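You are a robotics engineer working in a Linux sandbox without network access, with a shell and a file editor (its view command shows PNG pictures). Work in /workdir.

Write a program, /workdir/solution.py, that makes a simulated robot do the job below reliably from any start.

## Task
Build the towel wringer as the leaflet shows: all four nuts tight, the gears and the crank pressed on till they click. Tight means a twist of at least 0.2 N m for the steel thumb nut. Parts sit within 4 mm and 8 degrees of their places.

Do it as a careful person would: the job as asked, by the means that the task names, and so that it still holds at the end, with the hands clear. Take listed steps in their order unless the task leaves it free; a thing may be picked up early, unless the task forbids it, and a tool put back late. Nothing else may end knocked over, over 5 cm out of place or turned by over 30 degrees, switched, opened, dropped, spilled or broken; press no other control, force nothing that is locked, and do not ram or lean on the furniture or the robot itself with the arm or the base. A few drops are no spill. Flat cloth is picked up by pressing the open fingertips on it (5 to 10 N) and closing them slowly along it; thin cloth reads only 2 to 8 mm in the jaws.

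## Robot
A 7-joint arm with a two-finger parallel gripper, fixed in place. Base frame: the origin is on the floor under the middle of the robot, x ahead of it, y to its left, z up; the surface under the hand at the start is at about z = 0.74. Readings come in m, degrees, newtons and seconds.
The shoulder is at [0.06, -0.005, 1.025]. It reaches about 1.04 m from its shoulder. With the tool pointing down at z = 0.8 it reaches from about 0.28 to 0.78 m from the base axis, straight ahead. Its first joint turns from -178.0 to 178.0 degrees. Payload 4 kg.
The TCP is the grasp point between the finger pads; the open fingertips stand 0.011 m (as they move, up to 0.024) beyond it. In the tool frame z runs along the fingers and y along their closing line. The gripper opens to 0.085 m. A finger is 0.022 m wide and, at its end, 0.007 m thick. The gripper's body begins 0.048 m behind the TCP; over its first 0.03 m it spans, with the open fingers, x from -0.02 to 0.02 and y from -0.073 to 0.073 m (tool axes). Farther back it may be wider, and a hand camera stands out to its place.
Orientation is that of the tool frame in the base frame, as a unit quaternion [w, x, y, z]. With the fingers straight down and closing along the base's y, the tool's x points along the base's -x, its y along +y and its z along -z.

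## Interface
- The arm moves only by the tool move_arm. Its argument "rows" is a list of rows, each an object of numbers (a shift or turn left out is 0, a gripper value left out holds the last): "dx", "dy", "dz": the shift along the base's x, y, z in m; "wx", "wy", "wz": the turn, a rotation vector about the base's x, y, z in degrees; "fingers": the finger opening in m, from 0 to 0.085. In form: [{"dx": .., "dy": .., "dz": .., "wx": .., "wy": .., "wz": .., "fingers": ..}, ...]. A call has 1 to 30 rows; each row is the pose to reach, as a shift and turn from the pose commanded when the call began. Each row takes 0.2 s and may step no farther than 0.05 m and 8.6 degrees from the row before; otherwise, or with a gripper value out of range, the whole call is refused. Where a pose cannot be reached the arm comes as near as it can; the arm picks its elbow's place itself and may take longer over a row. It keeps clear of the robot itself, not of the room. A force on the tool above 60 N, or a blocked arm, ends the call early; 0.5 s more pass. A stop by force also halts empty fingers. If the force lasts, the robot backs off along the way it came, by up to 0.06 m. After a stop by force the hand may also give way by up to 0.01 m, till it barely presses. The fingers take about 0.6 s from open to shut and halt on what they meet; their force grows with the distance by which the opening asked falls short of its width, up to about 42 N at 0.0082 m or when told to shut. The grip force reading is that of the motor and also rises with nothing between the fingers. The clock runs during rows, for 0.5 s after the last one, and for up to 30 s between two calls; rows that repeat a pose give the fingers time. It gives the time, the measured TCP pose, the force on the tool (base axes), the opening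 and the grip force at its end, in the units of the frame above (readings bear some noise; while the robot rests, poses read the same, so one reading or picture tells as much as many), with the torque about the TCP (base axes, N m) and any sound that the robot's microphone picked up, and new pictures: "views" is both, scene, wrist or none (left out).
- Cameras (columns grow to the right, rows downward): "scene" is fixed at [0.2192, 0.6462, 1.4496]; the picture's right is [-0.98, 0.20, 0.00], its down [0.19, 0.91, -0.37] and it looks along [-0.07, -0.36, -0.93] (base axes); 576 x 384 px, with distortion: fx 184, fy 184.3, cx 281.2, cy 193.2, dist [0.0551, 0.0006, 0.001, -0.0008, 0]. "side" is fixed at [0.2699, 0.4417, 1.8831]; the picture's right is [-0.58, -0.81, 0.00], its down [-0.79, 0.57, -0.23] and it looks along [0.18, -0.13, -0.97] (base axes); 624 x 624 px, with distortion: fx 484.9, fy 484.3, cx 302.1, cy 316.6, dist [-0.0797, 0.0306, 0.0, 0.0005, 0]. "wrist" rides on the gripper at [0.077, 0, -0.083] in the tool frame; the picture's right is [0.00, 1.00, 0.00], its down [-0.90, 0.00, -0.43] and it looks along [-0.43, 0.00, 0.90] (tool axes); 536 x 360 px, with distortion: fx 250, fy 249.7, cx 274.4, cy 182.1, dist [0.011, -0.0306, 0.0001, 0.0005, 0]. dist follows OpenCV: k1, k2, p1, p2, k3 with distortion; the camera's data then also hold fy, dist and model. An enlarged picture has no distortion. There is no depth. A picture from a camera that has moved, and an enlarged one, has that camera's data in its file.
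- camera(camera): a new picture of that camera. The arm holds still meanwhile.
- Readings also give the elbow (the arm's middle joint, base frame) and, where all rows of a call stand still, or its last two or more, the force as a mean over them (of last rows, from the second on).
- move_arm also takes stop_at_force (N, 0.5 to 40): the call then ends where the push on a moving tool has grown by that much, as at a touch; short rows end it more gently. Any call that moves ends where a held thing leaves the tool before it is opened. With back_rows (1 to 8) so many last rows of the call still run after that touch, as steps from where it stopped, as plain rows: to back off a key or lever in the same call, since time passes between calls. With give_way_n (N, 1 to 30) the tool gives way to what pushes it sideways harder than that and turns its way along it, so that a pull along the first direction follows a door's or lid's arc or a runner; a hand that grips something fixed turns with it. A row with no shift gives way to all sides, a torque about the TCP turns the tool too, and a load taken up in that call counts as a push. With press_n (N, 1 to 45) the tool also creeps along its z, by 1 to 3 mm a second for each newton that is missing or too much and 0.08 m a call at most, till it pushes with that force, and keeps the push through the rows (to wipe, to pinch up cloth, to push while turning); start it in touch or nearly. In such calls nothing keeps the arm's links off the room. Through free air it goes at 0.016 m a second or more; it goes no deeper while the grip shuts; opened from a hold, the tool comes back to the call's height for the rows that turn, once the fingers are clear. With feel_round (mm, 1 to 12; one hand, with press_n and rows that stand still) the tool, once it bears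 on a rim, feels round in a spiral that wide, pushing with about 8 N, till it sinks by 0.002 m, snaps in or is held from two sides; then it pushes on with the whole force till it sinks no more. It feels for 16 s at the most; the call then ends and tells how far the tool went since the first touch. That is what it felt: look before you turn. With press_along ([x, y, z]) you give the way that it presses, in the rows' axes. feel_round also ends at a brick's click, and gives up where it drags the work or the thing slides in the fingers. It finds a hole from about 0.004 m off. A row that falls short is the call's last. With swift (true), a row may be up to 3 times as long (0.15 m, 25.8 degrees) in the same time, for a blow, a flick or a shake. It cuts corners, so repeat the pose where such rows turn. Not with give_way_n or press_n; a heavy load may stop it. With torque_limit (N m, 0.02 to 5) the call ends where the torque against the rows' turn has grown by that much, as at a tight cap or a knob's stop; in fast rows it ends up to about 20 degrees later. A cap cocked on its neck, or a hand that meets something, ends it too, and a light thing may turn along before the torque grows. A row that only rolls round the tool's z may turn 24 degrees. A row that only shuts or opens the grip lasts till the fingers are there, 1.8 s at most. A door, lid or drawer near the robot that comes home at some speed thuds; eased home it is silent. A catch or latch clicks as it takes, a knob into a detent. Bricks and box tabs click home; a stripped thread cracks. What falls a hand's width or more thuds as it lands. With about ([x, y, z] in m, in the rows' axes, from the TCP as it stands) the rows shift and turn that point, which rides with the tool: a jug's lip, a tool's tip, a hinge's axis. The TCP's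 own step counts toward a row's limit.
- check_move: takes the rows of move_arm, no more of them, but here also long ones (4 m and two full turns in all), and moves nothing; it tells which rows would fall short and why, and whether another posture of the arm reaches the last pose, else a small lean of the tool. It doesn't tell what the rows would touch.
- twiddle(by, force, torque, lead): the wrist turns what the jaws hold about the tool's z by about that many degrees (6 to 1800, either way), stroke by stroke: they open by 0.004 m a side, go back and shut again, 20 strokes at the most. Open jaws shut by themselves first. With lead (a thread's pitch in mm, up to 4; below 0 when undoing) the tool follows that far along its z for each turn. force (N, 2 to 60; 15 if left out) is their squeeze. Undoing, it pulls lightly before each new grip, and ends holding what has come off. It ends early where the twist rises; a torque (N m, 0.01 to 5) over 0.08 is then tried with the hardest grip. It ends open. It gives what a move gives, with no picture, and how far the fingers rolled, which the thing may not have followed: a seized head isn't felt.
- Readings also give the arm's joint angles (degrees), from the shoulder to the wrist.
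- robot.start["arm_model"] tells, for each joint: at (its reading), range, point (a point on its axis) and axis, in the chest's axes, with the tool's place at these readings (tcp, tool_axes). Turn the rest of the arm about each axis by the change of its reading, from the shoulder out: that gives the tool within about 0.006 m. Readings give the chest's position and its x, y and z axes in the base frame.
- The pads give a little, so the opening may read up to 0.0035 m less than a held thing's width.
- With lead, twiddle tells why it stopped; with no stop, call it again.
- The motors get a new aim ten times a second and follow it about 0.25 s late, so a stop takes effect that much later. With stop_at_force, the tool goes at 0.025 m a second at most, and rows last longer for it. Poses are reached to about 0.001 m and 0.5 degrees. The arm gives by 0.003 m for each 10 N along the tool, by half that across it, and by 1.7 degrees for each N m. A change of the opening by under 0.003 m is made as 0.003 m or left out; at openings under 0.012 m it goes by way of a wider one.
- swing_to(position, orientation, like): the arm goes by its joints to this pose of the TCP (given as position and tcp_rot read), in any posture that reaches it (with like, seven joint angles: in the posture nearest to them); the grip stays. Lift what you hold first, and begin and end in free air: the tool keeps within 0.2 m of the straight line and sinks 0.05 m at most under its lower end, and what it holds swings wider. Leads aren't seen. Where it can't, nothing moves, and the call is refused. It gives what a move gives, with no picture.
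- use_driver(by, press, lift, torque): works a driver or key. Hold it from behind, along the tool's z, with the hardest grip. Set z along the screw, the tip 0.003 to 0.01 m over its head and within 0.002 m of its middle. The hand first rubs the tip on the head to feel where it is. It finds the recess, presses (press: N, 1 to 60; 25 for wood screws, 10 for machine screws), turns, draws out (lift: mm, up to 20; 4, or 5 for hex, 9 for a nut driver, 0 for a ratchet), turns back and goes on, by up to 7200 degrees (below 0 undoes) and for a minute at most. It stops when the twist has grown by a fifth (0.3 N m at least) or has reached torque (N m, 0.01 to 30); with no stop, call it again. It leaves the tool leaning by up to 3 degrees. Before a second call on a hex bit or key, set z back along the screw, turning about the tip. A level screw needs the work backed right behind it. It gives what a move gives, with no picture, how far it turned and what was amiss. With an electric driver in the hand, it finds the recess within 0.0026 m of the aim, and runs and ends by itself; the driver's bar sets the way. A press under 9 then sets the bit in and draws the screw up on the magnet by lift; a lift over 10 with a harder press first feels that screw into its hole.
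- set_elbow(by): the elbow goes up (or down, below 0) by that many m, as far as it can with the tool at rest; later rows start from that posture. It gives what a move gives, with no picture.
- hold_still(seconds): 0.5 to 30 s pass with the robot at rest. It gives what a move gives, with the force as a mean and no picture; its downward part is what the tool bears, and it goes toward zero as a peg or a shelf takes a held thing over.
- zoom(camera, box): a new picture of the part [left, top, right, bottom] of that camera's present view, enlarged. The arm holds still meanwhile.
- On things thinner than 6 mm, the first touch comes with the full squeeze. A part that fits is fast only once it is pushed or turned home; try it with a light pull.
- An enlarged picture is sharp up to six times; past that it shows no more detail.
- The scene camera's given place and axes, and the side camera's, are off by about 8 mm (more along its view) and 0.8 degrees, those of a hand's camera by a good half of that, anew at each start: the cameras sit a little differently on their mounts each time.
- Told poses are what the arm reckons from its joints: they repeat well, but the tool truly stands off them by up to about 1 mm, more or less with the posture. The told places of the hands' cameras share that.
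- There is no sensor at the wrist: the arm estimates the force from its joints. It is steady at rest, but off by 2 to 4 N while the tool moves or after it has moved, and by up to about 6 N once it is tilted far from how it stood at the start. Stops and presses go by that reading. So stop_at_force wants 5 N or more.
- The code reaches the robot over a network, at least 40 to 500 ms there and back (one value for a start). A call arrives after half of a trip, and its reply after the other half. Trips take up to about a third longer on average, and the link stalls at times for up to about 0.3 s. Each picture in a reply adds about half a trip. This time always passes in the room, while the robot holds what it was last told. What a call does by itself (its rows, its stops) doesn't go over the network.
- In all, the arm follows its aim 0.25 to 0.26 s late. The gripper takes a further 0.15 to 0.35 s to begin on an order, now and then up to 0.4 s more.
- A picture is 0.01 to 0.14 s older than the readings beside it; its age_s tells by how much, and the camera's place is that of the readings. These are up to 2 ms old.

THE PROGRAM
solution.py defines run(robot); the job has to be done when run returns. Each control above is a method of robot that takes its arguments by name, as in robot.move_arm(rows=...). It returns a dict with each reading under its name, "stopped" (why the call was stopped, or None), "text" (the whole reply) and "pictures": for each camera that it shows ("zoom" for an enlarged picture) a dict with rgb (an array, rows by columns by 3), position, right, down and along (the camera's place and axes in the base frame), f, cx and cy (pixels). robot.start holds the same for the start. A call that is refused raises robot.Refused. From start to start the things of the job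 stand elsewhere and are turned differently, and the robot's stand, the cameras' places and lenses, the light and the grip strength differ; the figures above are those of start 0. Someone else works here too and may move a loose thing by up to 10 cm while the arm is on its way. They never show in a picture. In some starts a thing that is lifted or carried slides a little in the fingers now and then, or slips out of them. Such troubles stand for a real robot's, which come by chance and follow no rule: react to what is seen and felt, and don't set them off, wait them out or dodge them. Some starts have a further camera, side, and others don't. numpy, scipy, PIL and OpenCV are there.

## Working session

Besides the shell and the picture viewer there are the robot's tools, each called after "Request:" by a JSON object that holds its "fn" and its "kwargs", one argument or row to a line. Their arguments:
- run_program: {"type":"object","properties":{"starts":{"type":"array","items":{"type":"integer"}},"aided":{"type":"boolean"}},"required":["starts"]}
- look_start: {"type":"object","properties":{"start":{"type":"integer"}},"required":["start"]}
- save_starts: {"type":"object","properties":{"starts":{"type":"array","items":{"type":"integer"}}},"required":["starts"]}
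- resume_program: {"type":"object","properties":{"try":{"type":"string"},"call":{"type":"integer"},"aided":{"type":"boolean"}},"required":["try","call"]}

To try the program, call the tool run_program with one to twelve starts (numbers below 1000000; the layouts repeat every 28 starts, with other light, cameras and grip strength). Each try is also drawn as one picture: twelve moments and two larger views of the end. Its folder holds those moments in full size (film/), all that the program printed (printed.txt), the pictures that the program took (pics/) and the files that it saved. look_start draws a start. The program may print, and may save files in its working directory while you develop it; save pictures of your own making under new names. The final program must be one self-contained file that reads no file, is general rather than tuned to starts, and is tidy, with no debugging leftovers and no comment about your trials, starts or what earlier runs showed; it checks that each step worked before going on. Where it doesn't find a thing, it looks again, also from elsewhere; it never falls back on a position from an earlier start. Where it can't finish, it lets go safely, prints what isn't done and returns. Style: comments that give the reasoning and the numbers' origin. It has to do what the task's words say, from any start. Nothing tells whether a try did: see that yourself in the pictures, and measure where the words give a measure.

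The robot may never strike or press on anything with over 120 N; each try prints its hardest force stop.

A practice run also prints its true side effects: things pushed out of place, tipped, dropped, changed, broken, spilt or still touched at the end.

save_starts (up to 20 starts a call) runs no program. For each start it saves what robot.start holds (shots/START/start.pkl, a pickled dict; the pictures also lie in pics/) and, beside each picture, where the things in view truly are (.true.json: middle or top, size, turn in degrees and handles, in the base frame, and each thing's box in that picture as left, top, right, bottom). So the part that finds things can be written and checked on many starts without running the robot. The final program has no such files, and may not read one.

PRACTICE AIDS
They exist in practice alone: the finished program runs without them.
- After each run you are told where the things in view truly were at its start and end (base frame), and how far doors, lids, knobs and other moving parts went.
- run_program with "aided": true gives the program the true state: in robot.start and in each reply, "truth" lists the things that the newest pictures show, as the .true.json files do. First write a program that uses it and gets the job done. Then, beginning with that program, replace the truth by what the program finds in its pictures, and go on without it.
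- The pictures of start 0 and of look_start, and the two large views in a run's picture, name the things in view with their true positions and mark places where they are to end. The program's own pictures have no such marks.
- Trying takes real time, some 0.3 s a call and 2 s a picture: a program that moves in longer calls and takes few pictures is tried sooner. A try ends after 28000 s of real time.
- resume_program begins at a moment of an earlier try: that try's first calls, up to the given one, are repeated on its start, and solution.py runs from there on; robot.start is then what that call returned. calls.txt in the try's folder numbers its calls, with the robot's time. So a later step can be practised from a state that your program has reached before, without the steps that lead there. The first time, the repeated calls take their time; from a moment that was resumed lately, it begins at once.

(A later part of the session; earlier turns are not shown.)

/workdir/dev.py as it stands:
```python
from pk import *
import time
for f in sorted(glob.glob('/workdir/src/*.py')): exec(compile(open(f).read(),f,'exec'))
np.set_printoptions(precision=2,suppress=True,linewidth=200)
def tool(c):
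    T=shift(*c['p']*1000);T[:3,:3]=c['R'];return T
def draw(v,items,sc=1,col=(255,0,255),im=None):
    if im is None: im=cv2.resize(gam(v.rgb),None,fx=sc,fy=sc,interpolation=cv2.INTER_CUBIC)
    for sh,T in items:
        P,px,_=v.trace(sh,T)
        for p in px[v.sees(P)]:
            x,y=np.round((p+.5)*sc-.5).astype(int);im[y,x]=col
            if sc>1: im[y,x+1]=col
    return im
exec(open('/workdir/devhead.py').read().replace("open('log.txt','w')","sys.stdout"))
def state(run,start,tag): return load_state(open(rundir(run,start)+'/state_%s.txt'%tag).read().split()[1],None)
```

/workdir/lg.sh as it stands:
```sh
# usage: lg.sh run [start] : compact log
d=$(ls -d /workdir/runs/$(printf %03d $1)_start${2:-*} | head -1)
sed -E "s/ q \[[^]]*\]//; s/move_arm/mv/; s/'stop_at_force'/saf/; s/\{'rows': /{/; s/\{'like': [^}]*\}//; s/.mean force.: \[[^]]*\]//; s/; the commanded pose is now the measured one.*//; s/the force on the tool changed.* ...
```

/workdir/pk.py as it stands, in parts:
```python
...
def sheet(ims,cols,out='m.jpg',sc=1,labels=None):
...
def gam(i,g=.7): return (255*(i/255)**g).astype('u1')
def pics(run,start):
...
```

```bash
cd /workdir; for s in 3 6 25; do echo "#### $s"; grep -n -E "TROUBLE|NOT SEATED|SLID|FELT|checkpoint|ALL DONE|Traceback|draw|^slide|stopover|missing|crack|thud" runs/030_start$s/log.txt | cut -c1-200; done
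```

```text
#### 3
142:missing []
143:== checkpoint survey call 82 real 203
171:hold [-0.2  0.4  0.1] [-0.5  0.4 -0.2] 0.44 [-0.5  0.  -1. ] [-2.5  0.8 -0. ] 0.55 SLID
189:== checkpoint s0 call 110 real 256
190:slide [-72.43  96.49   0.06] [ -0.     0.01 -20.  ] []
213:== checkpoint handy call 127 real 300
259:== checkpoint s1 call 154 real 354
260:stopover [ 384.33 -480.84  740.26]
308:hold [0.9 0.1 0. ] [ 0.1 -0.2  0.1] 0.42 [0.1 0.1 8.4] [ 0.1  1.1 -0. ] 0.75 SLID
337:== checkpoint s2 call 201 real 452
358:hold [0.1 0.  0. ] [-0.   0.1  0.3] 0.65 [ 0.1  0.7 -3.1] [ 0.  -0.9 -0.1] 0.74 SLID
366:hold [-0.  0. -0.] [-0.  -0.1  0. ] 0.57 [ 0.  -0.6  2.3] [0.  0.8 0.3] 0.83 SLID
385:== checkpoint s3 call 230 real 517
433:== checkpoint s4 call 259 real 565
435:draw 45 25 75.81197192727018
501:== checkpoint s5 call 302 real 640
534:hold [0.4 0.  0.1] [ 0.1  0.2 -0.5] 0.46 [ 0.4 -1.  -4.4] [ 0.5 -6.2  0.9] 0.57 SLID
546:FELT to 5.2
553:FELT to 4.2
559:hold [-0.1  0.1 -0. ] [-0.   0.1  0.1] 0.30 [-0.  -2.  -5.6] [ 0.1 -0.2  0.8] 0.46 SLID
561:TROUBLE it has slid too far in the fingers
562:TROUBLE there is no way to put it down
563:TROUBLE there is no way to put it down
564:TROUBLE there is no way to put it down
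565:TROUBLE there is no way to put it down
566:TROUBLE there is no way to put it down
567:Traceback (most recent call last):
569:    w.persist(w.build_in,SEATS[i]);checkpoint(w,'s%d'%i)
#### 6
135:missing []
136:== checkpoint survey call 79 real 200
164:hold [ 0.7 -0.   0. ] [-0.1 -0.3  0.5] 0.47 [ 0.1 -0.4 -1.5] [-1.9  1.1  0.3] 0.56 SLID
179:FELT to 0.3
187:== checkpoint s0 call 109 real 272
188:slide [ -28.13 -164.21   -0.01] [ 0. -0. 50.] ['spring', 'thumb nut', 'thumb nut']
217:slide [ -28.13 -164.21   -0.01] [ 0. -0. 50.] ['thumb nut', 'thumb nut']
244:slide [ -28.13 -164.21   -0.01] [ 0. -0. 50.] ['thumb nut']
270:slide [ -28.13 -164.21   -0.01] [ 0. -0. 50.] []
291:slide [ 58.08 -82.02  -0.  ] [-0. -0. 50.] []
311:== checkpoint handy call 190 real 486
358:== checkpoint s1 call 217 real 539
407:== checkpoint s2 call 246 real 591
436:hold [ 0.1 -0.3  0. ] [ 0.   0.4 -0.1] 0.72 [ 0.1 -0.1 -1.1] [-0.   0.1 -0.2] 0.85 SLID
456:== checkpoint s3 call 276 real 639
504:== checkpoint s4 call 305 real 691
506:draw 30 0 76.52972112070893
568:== checkpoint s5 call 344 real 752
616:== checkpoint s6 call 373 real 802
659:== checkpoint s7 call 398 real 838
702:== checkpoint s8 call 423 real 873
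744:== checkpoint s9 call 447 real 915
764:hold [0.6 0.  0.2] [-0.  -0.2  0. ] 0.54 [-0.  -0.1  0.4] [ 0.7 -3.7 -0. ] 0.66 SLID
783:FELT to -0.9
791:== checkpoint s10 call 474 real 974
838:== checkpoint s11 call 502 real 1021
918:== checkpoint s12 call 563 real 1244
1001:== checkpoint s13 call 627 real 1473
1085:== checkpoint s14 call 692 real 1771
1086:stopover [520.38 444.58 739.92]
1197:== checkpoint s15 call 773 real 2028
1246:== checkpoint s16 call 803 real 2097
1295:== checkpoint s17 call 833 real 2166
1296:stopover [588.98 151.68 739.92]
1370:FELT to -1.0
1379:== checkpoint s18 call 885 real 2264
1385:ALL DONE
#### 25
139:missing []
140:== checkpoint survey call 79 real 192
191:hold [-0.5  0.   0. ] [-0.1  0.9  0. ] 0.33 [-0.  -0.1 -4. ] [-1.9 -0.6 -0.2] 0.44 SLID
200:FELT to 1.2
208:== checkpoint s0 call 118 real 273
209:== checkpoint handy call 118 real 273
258:== checkpoint s1 call 147 real 322
306:== checkpoint s2 call 175 real 375
332:hold [-0.2 -0.1 -0. ] [-0.  -0.2  0.2] 0.68 [-0.1 -0.  -1.3] [ 0.  -0.1  0.3] 0.83 SLID
351:== checkpoint s3 call 202 real 421
393:FELT to 0.1
401:== checkpoint s4 call 232 real 476
403:draw 35 0 75.82857832980585
455:TROUBLE the frame is not to be seen
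456:TROUBLE there is no way to put it down
457:TROUBLE there is no way to put it down
458:TROUBLE there is no way to put it down
459:TROUBLE there is no way to put it down
460:TROUBLE there is no way to put it down
461:Traceback (most recent call last):
463:    w.persist(w.build_in,SEATS[i]);checkpoint(w,'s%d'%i)
```

View /workdir/runs/030_start6/film.png

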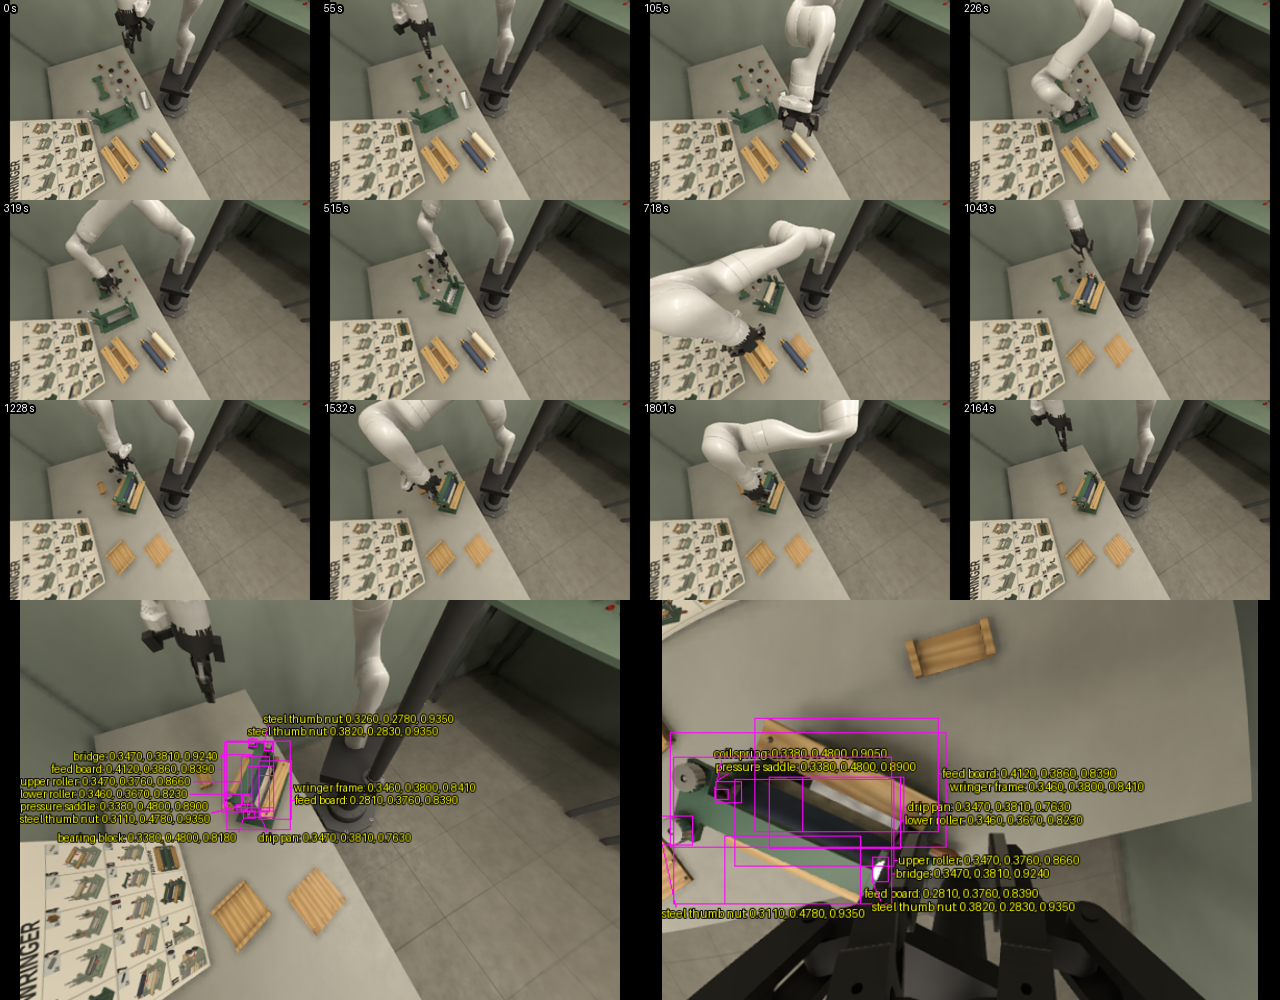

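```bash
cd /workdir && W=230 sh lg.sh 30 6 | sed -n '1197,1246p;1328,1385p'
```

```text
== checkpoint s15 call 773 real 2028
take gear 2.1 [639.6 178.59 744.91] [ 0. -1.7 26.28] [ 0. 0.26 -0.97] 14.0 0
 #774 mv {1} t 1911.6 [310.8 477.6 985.3] F [-0.2, -1.6, -1.4] w 58.0 0.1 {}
route 1 250.0
 #775 mv {2} t 1913.0 [310.7 477.8 989.6] F [0.1, -1.6, -1.8] w 58.0 0.0 
 #776 swing_to t 1917.0 [311.6 477.7 990.5] F [-0.7, -2.8, -1.7] w 58.0 0.0 
 #777 swing_to t 1925.9 [627.7 189. 990.7] F [0.9, -3.6, -0.7] w 58.0 0.0 
 #778 mv {13, saf: 15} t 1933.7 [627.2 188.4 818.3] F [-0.6, -2.0, -1.3] w 58.0 0.1 
 #779 zoom pic 201
close_up gear [638.86 178.07 739.91] [-0.74 -0.51 0. ] [-0. 0. -0.] 0.53 0.92
 #780 mv {3, saf: 15} t 1935.8 [630.3 185. 799.8] F [-0.7, -2.6, -0.4] w 58.0 0.0 
 #781 mv {10, saf: 7} t 1938.6 [637.5 179. 765.8] F [-0.4, -3.3, -0.4] w 58.0 0.1 
feel [ 6.94 -5.82 -33.81] left -0.4
 #782 zoom pic 202
close_up gear [638.32 178.08 739.91] [-0.54 0.01 -0. ] [-0. -0. -0.01] 0.49 0.54
 #783 mv {1} t 1940.8 [637.4 179.2 766.1] F [-0.5, -3.1, -0.4] w 41.2 35.9 {}
gripped gear 41.2 [-0.19 0.33 -0.15]
 #784 mv {5, saf: 20} t 1942.5 [637.3 178.9 773.8] F [0.4, -2.9, -1.8] w 41.2 35.3 
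feel [0. 0. 8.] left 0.3
 #785 mv {3, saf: 15} t 1944.7 [637.2 179.1 804. ] F [-0.4, -1.9, -0.5] w 41.2 35.4 
 #786 zoom pic 203
hold [-0.3 -0.3 0.1] [-0. 0.1 -0. ] 0.53 [-0.5 -0.3 0.7] [-0. 0.3 0. ] 0.52 
route 1 159.9999999999999
 #787 mv {6} t 1947.2 [637.3 179.7 900.2] F [-0.5, -2.3, -1.2] w 41.2 36.0 
 #788 swing_to t 1949.2 [500.9 123.3 820.6] F [-0.4, -1.2, -1.5] w 41.2 35.8 
 #789 swing_to t 1951.1 [385.6 130.4 811.1] F [0.7, -0.4, -1.8] w 41.2 35.4 
 #790 swing_to t 1954.1 [360.9 180.4 900.6] F [5.1, -1.6, -0.3] w 41.2 35.4 
 #791 mv {7, saf: 15} t 1958.1 [360.8 180.7 823.2] F [4.4, -0.4, 1.1] w 41.2 35.7 
 #792 mv {3, saf: 15} t 1959.7 [359.1 198.5 822.8] F [3.8, -0.7, 0.1] w 41.2 35.7 
 #793 zoom pic 204
hold [-0.1 -0.3 -0.3] [ 0. 0. -0.] 0.49 [ 0. -0.3 -0.4] [ 0. -0. -0.1] 0.49 
frame [ 0.95 -0.63] [-0.02] 0.46 111
 #794 mv {2, saf: 15} t 1961.5 [360.2 204.7 823.7] F [3.7, -1.5, 0.8] w 41.2 35.4 
 #795 zoom pic 205
hold [-0. 0. -0.] [-0. 0. 0.] 0.48 [-0.6 -0. -0.2] [ 0. -0.1 0. ] 0.48 
frame [-0.4 0.61] [0.01] 0.42 101
 #796 mv {2, saf: 15} t 1963.3 [359.5 206.7 823.8] F [4.0, -1.4, 1.0] w 41.2 35.3 
 #797 mv {11, saf: 7} t 1966.2 [359.1 216.4 823.4] F [4.7, -1.3, 0.1] w 41.2 35.6 
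feel [-0.7 9.67 0. ] left 0.5
 #798 mv {9, saf: 7} t 1968.7 [357.4 238.4 823.8] F [3.4, 0.1, 0.2] w 41.2 35.0 
feel [-1.54 21.44 0. ] left -0.1
 #799 mv {6, saf: 7} t 1970.7 [357. 241. 823.9] F [2.1, -4.0, 0.9] w 41.2 35.8 {'heard': 'snap'}
feel [-0.32 4.42 0. ] left 1.8
slid to 0.3 of -1.5
 #800 mv {10, 'press_n': 10, 'press_along': [-0.07, 1.0, 0.0]} t 1973.4 [357.2 241.7 823.7] F [2.5, -9.8, 2.0] w 41.2 35.3 {}
 #801 mv {1} t 1975.2 [357.1 241.6 823.7] F [3.7, -0.4, 0.7] w 52.1 0.1 {}
 #802 mv {4, saf: 15} t 1977.9 [360.4 200.7 823.9] F [3.4, -0.4, 0.1] w 52.1 0.1 
 #803 zoom pic 206
close_up gear [355.46 267.61 821.95] [ 0.03 0.16 -0.46] [ 0.2 0.01 -0.03] 0.43 0.32
== checkpoint s16 call 803 real 2097
 #855 zoom pic 216
close_up crank [588.24 154.81 739.78] [-0.74 3.13 -0.13] [-0.45 -0.18 -2.83] 0.69 0.00
take crank 2.2 [617.08 161.8 767.81] [-1.46 0. 28.38] [ 0.26 0. -0.97] 14.0 0
 #856 mv {1} t 2093.5 [642.1 186.8 814.4] F [0.0, 0.7, 0.9] w 36.1 0.2 {}
route 1 190.0000000000001
 #857 mv {7} t 2095.8 [642.2 187.4 930.1] F [-1.3, 0.8, 0.1] w 36.1 0.0 
 #858 swing_to t 2099.7 [616.9 135.2 882.2] F [-1.1, -1.1, -1.3] w 36.1 0.0 
 #859 swing_to t 2103.6 [572.5 152.1 930.3] F [0.5, -2.4, 0.5] w 36.1 0.0 
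 #860 mv {9, saf: 15} t 2108.8 [572.8 151.1 820.9] F [0.7, -2.4, 1.3] w 36.1 0.0 
 #861 zoom pic 217
close_up crank [589.59 151.89 740.24] [ 1.34 -2.92 0.46] [0.45 0.08 3.02] 0.77 0.82
 #862 mv {3, saf: 15} t 2111.0 [579.3 149.2 802.3] F [0.8, -2.2, 0.3] w 36.1 0.0 
 #863 mv {10, saf: 7} t 2113.7 [588.6 152.1 768.5] F [0.6, -2.7, 0.5] w 36.1 0.1 
feel [ 8.76 2.53 -33.79] left -0.2
 #864 zoom pic 218
close_up crank [589.48 151.7 740.38] [-0.1 -0.19 0.14] [-0.39 -0.26 -0.27] 0.76 0.67
 #865 mv {1} t 2115.4 [588.5 152.1 768.5] F [0.6, -2.7, 0.8] w 22.1 35.7 {}
gripped crank 22.1 [-0.69 0.64 -0.44]
 #866 mv {5, saf: 20} t 2117.2 [587.9 151.8 776.4] F [-0.3, -2.8, -0.8] w 22.1 36.1 
feel [0. 0. 8.] left 0.2
 #867 mv {3, saf: 15} t 2119.3 [588.1 152.2 806.7] F [0.8, -2.0, -0.5] w 22.1 35.2 
 #868 zoom pic 219
hold [ 0.3 0.3 -0.1] [ 0.2 -0.2 0.7] 0.81 [0.5 0.2 0. ] [0.1 0. 0.9] 0.80 
route 1 190.0000000000001
 #869 mv {8} t 2122.3 [588. 152.1 929.7] F [0.7, -2.6, -1.1] w 22.1 36.0 
 #870 swing_to t 2124.9 [379.9 129.7 847.4] F [1.1, -2.5, -1.0] w 22.1 35.9 
 #871 swing_to t 2127.5 [362.7 178.2 930.5] F [2.7, -2.0, 1.2] w 22.1 35.9 
 #872 mv {9, saf: 15} t 2132.7 [363. 177.5 823.2] F [4.5, -0.9, 1.1] w 22.1 36.2 
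 #873 mv {3, saf: 15} t 2134.4 [360.7 196. 822.8] F [3.7, -1.8, 1.0] w 22.1 35.4 
 #874 zoom pic 220
hold [0. 0. 0.] [-0.5 -0.1 -0.1] 0.71 [ 0. -0.1 -0.1] [-0.7 -0.2 -0.4] 0.72 
frame [0.13 0.27] [-0.01] 0.45 244
 #875 mv {2, saf: 15} t 2136.3 [360.9 202.8 822.7] F [3.2, -2.1, 1.2] w 22.1 36.2 
 #876 zoom pic 221
hold [0. 0.2 0. ] [-0.5 -0.1 -0.1] 0.70 [ 0. 0.1 -0. ] [-0.8 -0.2 -0.4] 0.72 
frame [0.06 0.44] [0.05] 0.46 243
 #877 mv {2, saf: 15} t 2138.2 [359.9 206.1 822.5] F [3.0, -2.3, 1.2] w 22.1 35.7 
 #878 mv {10, saf: 7} t 2140.8 [360.3 209.2 823.2] F [3.3, -2.0, 1.2] w 22.1 35.9 stopped in row 10: touch
 #879 mv {6, saf: 7} t 2142.5 [360.4 209.2 823.1] F [3.6, -1.9, 1.1] w 22.1 35.6 stopped in row 4: touch
feel [-0.63 8.41 0. ] left 5.0
slid to 15.4 of -1.5
 #880 mv {3, 'press_n': 8, 'feel_round': 3, 'press_along': [-0.07, 1.0, 0.0]} t 2147.9 [357.5 225.4 822.9] F [4.3, -2.8, 1.7] w 22.1 36.2 stopped in row 3: it sank and bears again, or is held from two sides
FELT to -1.0
 #881 mv {2, saf: 7} t 2149.0 [357.5 225.4 822.9] F [3.9, -2.3, 1.6] w 22.1 35.9 
feel [-0.04 0.51 0. ] left 0.5
slid to -1.0 of -1.5
 #882 mv {10, 'press_n': 10, 'press_along': [-0.07, 1.0, 0.0]} t 2151.7 [357.9 225.4 823. ] F [2.8, -11.0, 3.1] w 22.1 36.1 {}
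 #883 mv {1} t 2153.8 [357.8 225.4 822.9] F [3.4, -2.2, 1.6] w 30.0 0.0 {}
 #884 mv {4, saf: 15} t 2156.5 [360.3 184.3 822.4] F [3.8, -1.0, 1.7] w 30.0 0.0 
 #885 zoom pic 222
close_up crank [355.91 252.48 821.73] [-1.1 -0.08 -0.68] [-0.47 0.39 0.19] 0.80 0.73
== checkpoint s18 call 885 real 2264
route 1 130.0
 #886 mv {4} t 2158.8 [360.6 184.2 869.9] F [5.4, -2.0, 0.2] w 30.0 0.0 
 #887 swing_to t 2161.4 [361.4 192.7 894.7] F [0.1, -0.7, 0.1] w 30.0 0.1 
 #888 swing_to t 2164.0 [ 473.5 254.5 1081.5] F [1.8, -2.6, -0.3] w 29.7 0.0 
 #889 camera pic 223
ALL DONE
```

```bash
cd /workdir && W=230 sh lg.sh 30 3 | sed -n '288,385p;501,561p' | grep -v " pic "
```

```text
 #172 mv {1} t 439.0 [ 386. -474.6 778.8] F [-2.3, 0.3, 0.1] w 31.2 0.0 {}
 #173 mv {4, saf: 15} t 441.6 [ 385.9 -473.9 818.5] F [-0.1, -0.1, -0.8] w 31.2 0.0 
close_up bearing block [ 384.72 -480.77 740.26] [ 0.39 0.07 -0. ] [ 0. -0. -0.38] 0.75 0.59
take bearing block 1.4 [ 384.72 -480.77 753.26] [ 0. 0. 39.05] [ 0. 0. -1.] 14.0 16
 #175 mv {1} t 444.6 [ 385.8 -473.8 818.3] F [-0.1, -0.1, -0.8] w 37.2 0.0 {}
 #176 mv {3, saf: 15} t 446.4 [ 385.1 -480.8 833.6] F [-1.1, 0.1, 0.5] w 37.2 0.1 
close_up bearing block [ 384.83 -480.67 740.26] [ 0.11 0.1 -0. ] [ 0. -0. 0.06] 0.70 0.32
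 #178 mv {3, saf: 15} t 448.8 [ 384.7 -480.4 814.4] F [-0.5, -0.5, -0.1] w 37.2 0.1 
 #179 mv {10, saf: 7} t 451.6 [ 385. -480.9 779.2] F [-1.6, 0.2, 0.2] w 37.2 0.1 
feel [ 0. 0. -35.] left -0.1
close_up bearing block [ 384.93 -480.7 740.26] [ 0.09 -0.04 -0. ] [-0. -0. 0.01] 0.73 0.77
 #181 mv {1} t 453.7 [ 385. -481. 779.5] F [-1.8, 0.1, 0.6] w 22.8 34.9 {}
gripped bearing block 22.8 [-0.26 0.28 0.19]
 #182 mv {5, saf: 20} t 455.7 [ 385.1 -480.4 787.2] F [-0.9, -0.7, 0.9] w 22.8 8.8 
feel [0. 0. 8.] left 0.1
 #183 mv {4, saf: 15} t 458.0 [ 385.2 -481.3 818. ] F [-1.0, 0.1, -1.0] w 22.8 35.3 
hold [0.9 0.1 0. ] [ 0.1 -0.2 0.1] 0.42 [0.1 0.1 8.4] [ 0.1 1.1 -0. ] 0.75 SLID
route 1 279.9999999999998
 #185 mv {12} t 462.1 [ 384.9 -480.8 1020.6] F [0.0, 0.2, 0.4] w 22.8 35.3 
 #186 swing_to t 468.6 [ 654.4 -224.6 1019.9] F [-0.2, -0.2, -0.6] w 22.8 35.0 
 #187 mv {5, saf: 15} t 471.6 [ 654.9 -224.6 970.8] F [0.0, -0.7, 0.3] w 22.8 34.9 
 #188 mv {3, saf: 15} t 473.4 [ 655.3 -224.6 953.2] F [-0.4, 0.4, -0.2] w 22.8 34.6 
hold [0.8 0.1 0. ] [-0.1 -0.4 0.1] 0.78 [0. 0.1 0.9] [-0.2 -1.4 0.1] 0.78 
frame [-0.38 -0.39] [-0.24] 0.68 205
 #190 mv {2, saf: 15} t 475.6 [ 653.4 -225.7 945.9] F [-0.3, -0.6, -0.4] w 22.8 34.9 
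hold [0.7 0. 0. ] [-0.1 -0.4 0.1] 0.74 [0. 0. 0.6] [-0.1 -1.4 0.1] 0.74 
frame [-0.18 0.16] [-0.06] 0.69 183
 #192 mv {2, saf: 15} t 477.6 [ 653.5 -225.7 943.5] F [-0.4, -0.8, -0.3] w 22.8 34.8 
 #193 mv {10, saf: 7} t 480.5 [ 654. -226. 935.3] F [-0.5, -1.5, -1.0] w 22.8 34.8 
feel [-0. 0. -8.65] left 0.2
 #194 mv {25, saf: 7} t 486.3 [ 653.5 -225.5 865.5] F [-0.3, -0.8, 0.1] w 22.8 34.7 
feel [ -0. 0. -69.45] left -0.2
 #195 mv {6, saf: 7} t 488.4 [ 653.7 -225.9 861.6] F [0.0, -0.3, -0.3] w 22.8 34.1 
feel [-0. 0. -4.65] left 0.6
slid to 8.7 of 8.0
 #196 mv {1} t 489.9 [ 653.8 -225.9 861.9] F [0.3, 0.1, 0.8] w 31.2 0.1 {}
 #197 mv {5, saf: 15} t 492.7 [ 653.4 -225.5 906.8] F [-0.4, 0.2, 0.6] w 31.2 0.1 
route 1 250.0
 #198 mv {6} t 495.2 [ 653.9 -225.8 990.6] F [-0.2, 0.6, -0.6] w 31.2 0.0 
 #199 swing_to t 499.7 [ 585.6 -192.7 990.2] F [0.0, 0.4, 0.6] w 31.2 0.0 
 #200 mv {5, saf: 15} t 502.8 [ 585.6 -193.4 939.8] F [0.2, 0.6, 1.4] w 31.2 0.2 
close_up bearing block [ 654.04 -225.78 803.94] [ 0.35 -0.23 -1.32] [0.01 0.08 0.2 ] 0.79 0.96
== checkpoint s2 call 201 real 452
take lower roller 1.9 [696.74 118.75 767.86] [-14.8 0. 5.61] [ 0.98 0. -0.17] 14.0 0
 #202 mv {1} t 505.9 [ 585.8 -193.4 940.1] F [0.2, 0.6, 1.3] w 58.0 0.1 {}
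route 1 220.0000000000001
 #203 mv {3} t 507.5 [ 585.9 -193.1 960.8] F [-0.1, 0.2, 0.4] w 58.0 0.1 
 #204 swing_to t 521.2 [697.1 119. 960.3] F [0.2, 0.5, 0.3] w 58.0 0.1 
 #205 mv {10, saf: 15} t 527.2 [695.7 118.6 836.8] F [0.3, -0.2, 0.1] w 58.0 0.1 
close_up lower roller [708.15 129.13 767.86] [ 0.69 -0.12 -0. ] [-0. 0. -0.01] 0.74 0.74
 #207 mv {3, saf: 15} t 529.6 [699.5 120.7 817. ] F [0.2, -0.3, 1.0] w 58.0 0.0 
 #208 mv {10, saf: 7} t 532.5 [703.9 124.5 782.1] F [0.2, -0.5, 1.2] w 58.0 0.1 
feel [ 4.34 4.25 -34.47] left -0.4
close_up lower roller [708.14 129.16 767.86] [-0.01 0.03 0. ] [ 0. -0. -0.01] 0.76 0.48
 #210 mv {1} t 535.1 [703.8 124.7 782.8] F [-1.1, -0.9, 0.9] w 44.0 35.0 {}
gripped lower roller 44.0 [-0.58 0.24 0.24]
 #211 mv {5, saf: 20} t 537.1 [704.1 125.2 790.6] F [-0.6, 0.0, -4.0] w 44.0 34.3 
feel [0. 0. 8.] left 0.0
 #212 mv {3, saf: 15} t 539.4 [703.8 124.5 820.4] F [0.2, 0.0, -6.6] w 44.0 34.5 
hold [0.1 0. 0. ] [-0. 0.1 0.3] 0.65 [ 0.1 0.7 -3.1] [ 0. -0.9 -0.1] 0.74 SLID
route 1 280.0000000000002
 #215 mv {11} t 544.5 [ 704. 124.7 1019.8] F [-0.3, -0.1, -4.2] w 44.0 34.2 
 #216 swing_to t 559.7 [ 588.4 -142.4 1020.6] F [-0.6, 0.5, -5.2] w 44.0 34.0 
 #217 mv {10, saf: 15} t 565.8 [ 587.9 -142.4 894.3] F [-0.2, 0.5, -5.2] w 44.0 35.0 
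 #218 mv {3, saf: 15} t 567.5 [ 588.4 -141.7 876.4] F [-0.7, 1.5, -4.3] w 44.0 34.3 
hold [-0. 0. -0.] [-0. -0.1 0. ] 0.57 [ 0. -0.6 2.3] [0. 0.8 0.3] 0.83 SLID
frame [-0.86 -0.33] [0.14] 0.64 247
 #221 mv {2, saf: 15} t 570.6 [ 587.6 -142.1 872. ] F [-0.9, 1.6, -5.4] w 44.0 34.5 
hold [-0. 0.1 -0. ] [-0. -0. 0.1] 0.84 [-0. 0.1 0.1] [-0.1 0. 0.1] 0.84 
frame [0.01 0.1 ] [0.02] 0.64 241
 #224 mv {2, saf: 15} t 573.6 [ 587.7 -142.1 870.1] F [-0.5, 1.5, -5.2] w 44.0 34.5 
 #225 mv {11, saf: 7} t 576.7 [ 587.8 -141.7 860.6] F [-0.7, 0.7, -4.6] w 44.0 35.0 
feel [-0. 0. -9.12] left -0.3
 #226 mv {8, saf: 7} t 579.1 [ 587.8 -141.6 840.1] F [0.1, 0.6, -4.2] w 44.0 34.3 
feel [ -0. 0. -20.12] left -0.7
 #227 mv {6, saf: 7} t 581.2 [ 588. -141.8 837.5] F [0.8, 0.1, 0.0] w 44.0 34.7 
feel [-0. 0. -4.62] left 1.4
slid to 0.5 of -1.5
 #228 mv {1} t 583.0 [ 588.1 -141.8 837.6] F [0.5, 1.1, 0.3] w 52.0 0.0 {}
 #229 mv {5, saf: 15} t 586.0 [ 587.7 -141.6 881.7] F [0.3, 0.1, 0.7] w 52.0 0.0 
close_up lower roller [ 591.31 -146.61 822.82] [-0.33 0.11 0.06] [0.25 0.19 0.14] 0.85 0.77
== checkpoint s3 call 230 real 517
== checkpoint s5 call 302 real 640
take upper roller 1.8 [759.11 67.78 767.86] [-14.8 0. 2.61] [ 0.98 0. -0.17] 14.0 0
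 #303 mv {1} t 760.7 [623.8 -75.2 896.2] F [-1.6, 1.5, 0.6] w 58.0 0.0 {}
route 1 220.0
 #304 mv {5} t 762.8 [624.1 -74.9 959.8] F [-2.1, 0.3, 1.0] w 58.0 0.1 
 #305 swing_to t 776.6 [754.1 62.8 959.8] F [-0.4, 0.8, -0.1] w 58.0 0.0 
 #306 mv {10, saf: 15} t 782.6 [754.5 63.1 837.1] F [-0.5, 0.1, 0.7] w 58.0 0.0 
close_up upper roller [763.98 72.15 767.86] [ 0.95 0.51 -0. ] [-0. 0. -0.31] 0.68 1.00
 #308 mv {3, saf: 15} t 785.0 [757.3 67. 817.4] F [0.3, 0.7, 1.4] w 58.0 0.0 
 #309 mv {10, saf: 7} t 787.9 [761.8 70.3 782.7] F [-0.1, 1.0, -0.8] w 58.0 0.0 
feel [ 4.36 4.23 -34.47] left 0.0
close_up upper roller [763.83 72.13 767.86] [-0.15 -0.02 -0. ] [ 0. -0. -0.04] 0.72 0.98
 #311 mv {1} t 790.5 [762.3 70.3 783.8] F [0.2, 1.4, -1.4] w 44.0 34.7 {}
gripped upper roller 44.0 [0.51 0.24 1.07]
 #312 mv {5, saf: 20} t 792.6 [762.1 70.7 790.7] F [-0.2, 0.6, -5.4] w 44.0 35.0 
feel [0. 0. 8.] left 0.1
 #313 mv {4, saf: 15} t 794.8 [761.9 70.8 820.5] F [0.6, 0.8, -3.8] w 44.0 34.8 
hold [-0.3 -0.1 -0. ] [ 0. 0.4 -0.4] 0.66 [-0.1 -0.1 -0.8] [-0. 0.3 -0.4] 0.70 
route 1 280.0
 #316 mv {11} t 800.1 [ 762.6 70.8 1020.3] F [0.3, 0.1, -4.8] w 44.0 34.9 
 #317 swing_to REFUSED it found no way there; nothing moved
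 #318 mv {30} t 807.6 [ 740.5 -0.2 1028.2] F [-1.1, 0.1, -5.1] w 44.0 34.9 
 #319 mv {30} t 814.4 [ 698.4 -63.7 1030.1] F [0.0, 1.8, -4.3] w 44.0 34.4 
 #320 mv {30} t 821.3 [ 639.2 -115.9 1026. ] F [-0.1, 0.2, -4.3] w 44.0 34.5 
 #321 mv {22} t 826.5 [ 589.9 -145.3 1020.5] F [-1.2, 0.5, -4.3] w 44.0 34.4 
 #322 mv {6, saf: 15} t 830.5 [ 589.9 -144.7 948.5] F [0.1, 0.6, -3.8] w 44.0 34.4 
 #323 mv {3, saf: 15} t 832.2 [ 590.1 -145.1 930.7] F [0.4, 0.5, -3.4] w 44.0 34.2 
hold [0.4 0. 0.1] [ 0.1 0.2 -0.5] 0.46 [ 0.4 -1. -4.4] [ 0.5 -6.2 0.9] 0.57 SLID
frame [0.26 0.08] [-0.12] 0.70 86
 #326 mv {2, saf: 15} t 835.6 [ 591.9 -146.2 919.9] F [-0.3, -0.5, -3.6] w 44.0 34.0 
hold [ 0.7 -0. 0. ] [-0. 0.1 0.1] 0.55 [-0. -0.8 -7.7] [ 0. -1. -0.7] 0.56 
frame [0.07 0.35] [0.04] 0.65 206
 #329 mv {2, saf: 15} t 838.6 [ 592.4 -146.7 918.4] F [-1.3, 0.3, -1.5] w 44.0 34.8 
 #330 mv {11, saf: 7} t 841.7 [ 592.2 -146.4 910.4] F [-2.7, 1.9, 0.9] w 44.0 34.1 
feel [-0. 0. -9.92] left 2.6
slid to 31.9 of -1.5
 #331 mv {3, 'press_n': 8, 'feel_round': 3, 'press_along': [-0.0, 0.0, -1.0]} t 846.8 [ 591.4 -148.5 883.6] F [-0.8, -0.4, -2.0] w 44.0 34.1 stopped in row 3: it sank and bears again, or is held from two sides
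FELT to 5.2
 #332 mv {2, saf: 7} t 848.1 [ 591.6 -148.3 883.6] F [-1.4, -0.2, -2.3] w 44.0 35.0 
feel [-0. 0. -1.69] left 1.7
 #333 mv {8, saf: 7} t 850.1 [ 591.7 -148.3 883.1] F [-2.0, -0.3, -1.1] w 44.0 34.2 stopped in row 6: touch
feel [-0. 0. -6.69] left 7.9
slid to 4.7 of -1.5
 #334 mv {3, 'press_n': 8, 'feel_round': 3, 'press_along': [-0.0, 0.0, -1.0]} t 867.5 [ 592.2 -148.6 882.6] F [0.8, 0.5, 3.4] w 43.6 34.2 {, 'the tool went since the first touch': [0.0005, -0.0005, -0.0005]}
FELT to 4.2
 #335 mv {16, saf: 20} t 871.5 [ 591.8 -146.3 919.4] F [3.5, 2.1, -7.8] w 44.0 35.2 
feel [ 0. -0. 43.75] left 7.0
 #336 mv {3, saf: 15} t 873.0 [ 591.2 -143.4 922. ] F [1.5, 3.6, -2.9] w 44.0 34.6 
hold [-0.1 0.1 -0. ] [-0. 0.1 0.1] 0.30 [-0. -2. -5.6] [ 0.1 -0.2 0.8] 0.46 SLID
frame [ 0.08 -0.03] [0.08] 0.59 211
TROUBLE it has slid too far in the fingers
```

```bash
cd /workdir && cat holds.py; cat > t.py <<'E'
exec(open('dev.py').read())
P=pics(30,3)
sel=[p for p in P if p['call'] in(314,315,324,325,327,328,337,338)]
for p in sel:
    t=[t for t in p['truth'] if 'upper' in str(t)]
    print(p['call'],p['p']*1000,t)
sheet([gam(p['rgb']) for p in sel],2,labels=[p['call'] for p in sel])
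E
python t.py; grep -A12 "#315" runs/030_start3/log.txt | cut -c1-250
```

```text
from dev import *
import re
def holds(run,start,names=None):
    "yield (kind name, grasp pose, off, [pic indices]) for each measure_hold in a log"
    L=open(rundir(run,start)+'/log.txt').read().split('\n');g=None;ps=[]
    for l in L:
        if l.startswith('take '):
            name=re.match(r'take ([a-z ]+) ',l)[1];v=[np.array(x.split(),float) for x in re.findall(r'\[([^]]*)\]',l)]
            k=NAMED[name];g=min(GRASPS[k],key=lambda g:norm(g.pose[:3,3]-v[1])+20*norm(g.pose[:3,2]-v[2]))
            gs=[h for h in GRASPS[k] if norm(h.pose[:3,2:]-g.pose[:3,2:])<1e-6]
        m=re.search(r' pic (\d+)',l)
        if m: ps.append(int(m[1]))
        elif l.startswith('hold ') and g and (not names or name in names): yield name,gs,ps,l
        if not m: ps=[]
def replay(w,P,name,gs,ps,kind=None):
    k=kind or NAMED[name];best=None
    for g in gs:
        class A: pose=tool(P[ps[0]]);opening=P[ps[0]]['width']*1000
        w.arm=A;w.held=Thing(k,np.eye(4));w.grasp=g;w.hold=w.gripped=inv(g.pose);it=iter(ps)
        def picture(*a):
            c=P[next(it)];v=View(c,w.mount,w.white);v.hand=hand_bodies(A.pose,A.opening)[:1];return v
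        w.picture=picture;w.past=lambda v,*a:v;out=[]
        import dev;old=dev.log;dev.log=lambda *a:out.append(a)
        try: w.measure_hold()
        except Trouble as e: pass
        dev.log=old
        if out and (best is None or float(out[0][6])>float(best[6])): best=out[0]
    return best
314 [761.9  70.8 820.5] [{'name': 'upper roller', 'centre': [0.761, 0.068, 0.805], 'size': [0.044, 0.044, 0.238], 'yaw': 150.0, 'tilt': 90, 'foot_top_z': [0.782, 0.829]}]
315 [761.9  70.8 820.5] [{'name': 'upper roller', 'centre': [0.761, 0.068, 0.805], 'size': [0.044, 0.044, 0.238], 'yaw': 150.0, 'tilt': 90, 'foot_top_z': [0.782, 0.829]}]
324 [ 590.1 -145.1  930.7] [{'name': 'upper roller', 'centre': [0.589, -0.145, 0.914], 'size': [0.044, 0.044, 0.238], 'yaw': -10.0, 'tilt': 93, 'foot_top_z': [0.886, 0.943]}]
325 [ 590.1 -145.1  930.7] [{'name': 'upper roller', 'centre': [0.589, -0.145, 0.914], 'size': [0.044, 0.044, 0.238], 'yaw': -11.0, 'tilt': 93, 'foot_top_z': [0.886, 0.943]}]
327 [ 591.9 -146.2  919.9] [{'name': 'upper roller', 'centre': [0.59, -0.144, 0.903], 'size': [0.044, 0.044, 0.238], 'yaw': 89.0, 'tilt': 86, 'foot_top_z': [0.873, 0.934]}]
328 [ 591.9 -146.2  919.9] [{'name': 'upper roller', 'centre': [0.59, -0.144, 0.903], 'size': [0.044, 0.044, 0.238], 'yaw': 89.0, 'tilt': 86, 'foot_top_z': [0.873, 0.934]}]
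337 [ 591.2 -143.4  922. ] [{'name': 'upper roller', 'centre': [0.589, -0.142, 0.903], 'size': [0.044, 0.044, 0.238], 'yaw': -18.0, 'tilt': 112, 'foot_top_z': [0.834, 0.973]}]
338 [ 591.2 -143.4  922. ] [{'name': 'upper roller', 'centre': [0.589, -0.142, 0.903], 'size': [0.044, 0.044, 0.238], 'yaw': -18.0, 'tilt': 112, 'foot_top_z': [0.834, 0.973]}]
  #315 zoom pic 113
hold [-0.3 -0.1 -0. ] [ 0.   0.4 -0.4] 0.66 [-0.1 -0.1 -0.8] [-0.   0.3 -0.4] 0.70 
route 1 280.0
  #316 move_arm {'rows': 11} t 800.1 [ 762.6   70.8 1020.3] F [0.3, 0.1, -4.8] w 44.0 34.9 q [3, 60, 4, 14, -10, 99, -140]  
  #317 swing_to {'like': [-11.55, 28.33, 0.0, 74.67, 7.18, 69.26, 137.07]} REFUSED it found no way there; nothing moved
  #318 move_arm {'rows': 30} t 807.6 [ 740.5   -0.2 1028.2] F [-1.1, 0.1, -5.1] w 44.0 34.9 q [-2, 52, -1, 30, -2, 91, -66]  
  #319 move_arm {'rows': 30} t 814.4 [ 698.4  -63.7 1030.1] F [0.0, 1.8, -4.3] w 44.0 34.4 q [-11, 44, -14, 46, 11, 84, 4]  
  #320 move_arm {'rows': 30} t 821.3 [ 639.2 -115.9 1026. ] F [-0.1, 0.2, -4.3] w 44.0 34.5 q [-24, 37, -30, 62, 23, 77, 72]  
  #321 move_arm {'rows': 22} t 826.5 [ 589.9 -145.3 1020.5] F [-1.2, 0.5, -4.3] w 44.0 34.4 q [-34, 34, -40, 74, 30, 74, 120]  
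  #322 move_arm {'rows': 6, 'stop_at_force': 15} t 830.5 [ 589.9 -144.7  948.5] F [0.1, 0.6, -3.8] w 44.0 34.4 q [-34, 37, -38, 82, 33, 64, 116]  
  #323 move_arm {'rows': 3, 'stop_at_force': 15} t 832.2 [ 590.1 -145.1  930.7] F [0.4, 0.5, -3.4] w 44.0 34.2 q [-33, 38, -38, 84, 34, 62, 115]  
  #324 camera pic 114
  #325 zoom pic 115
```

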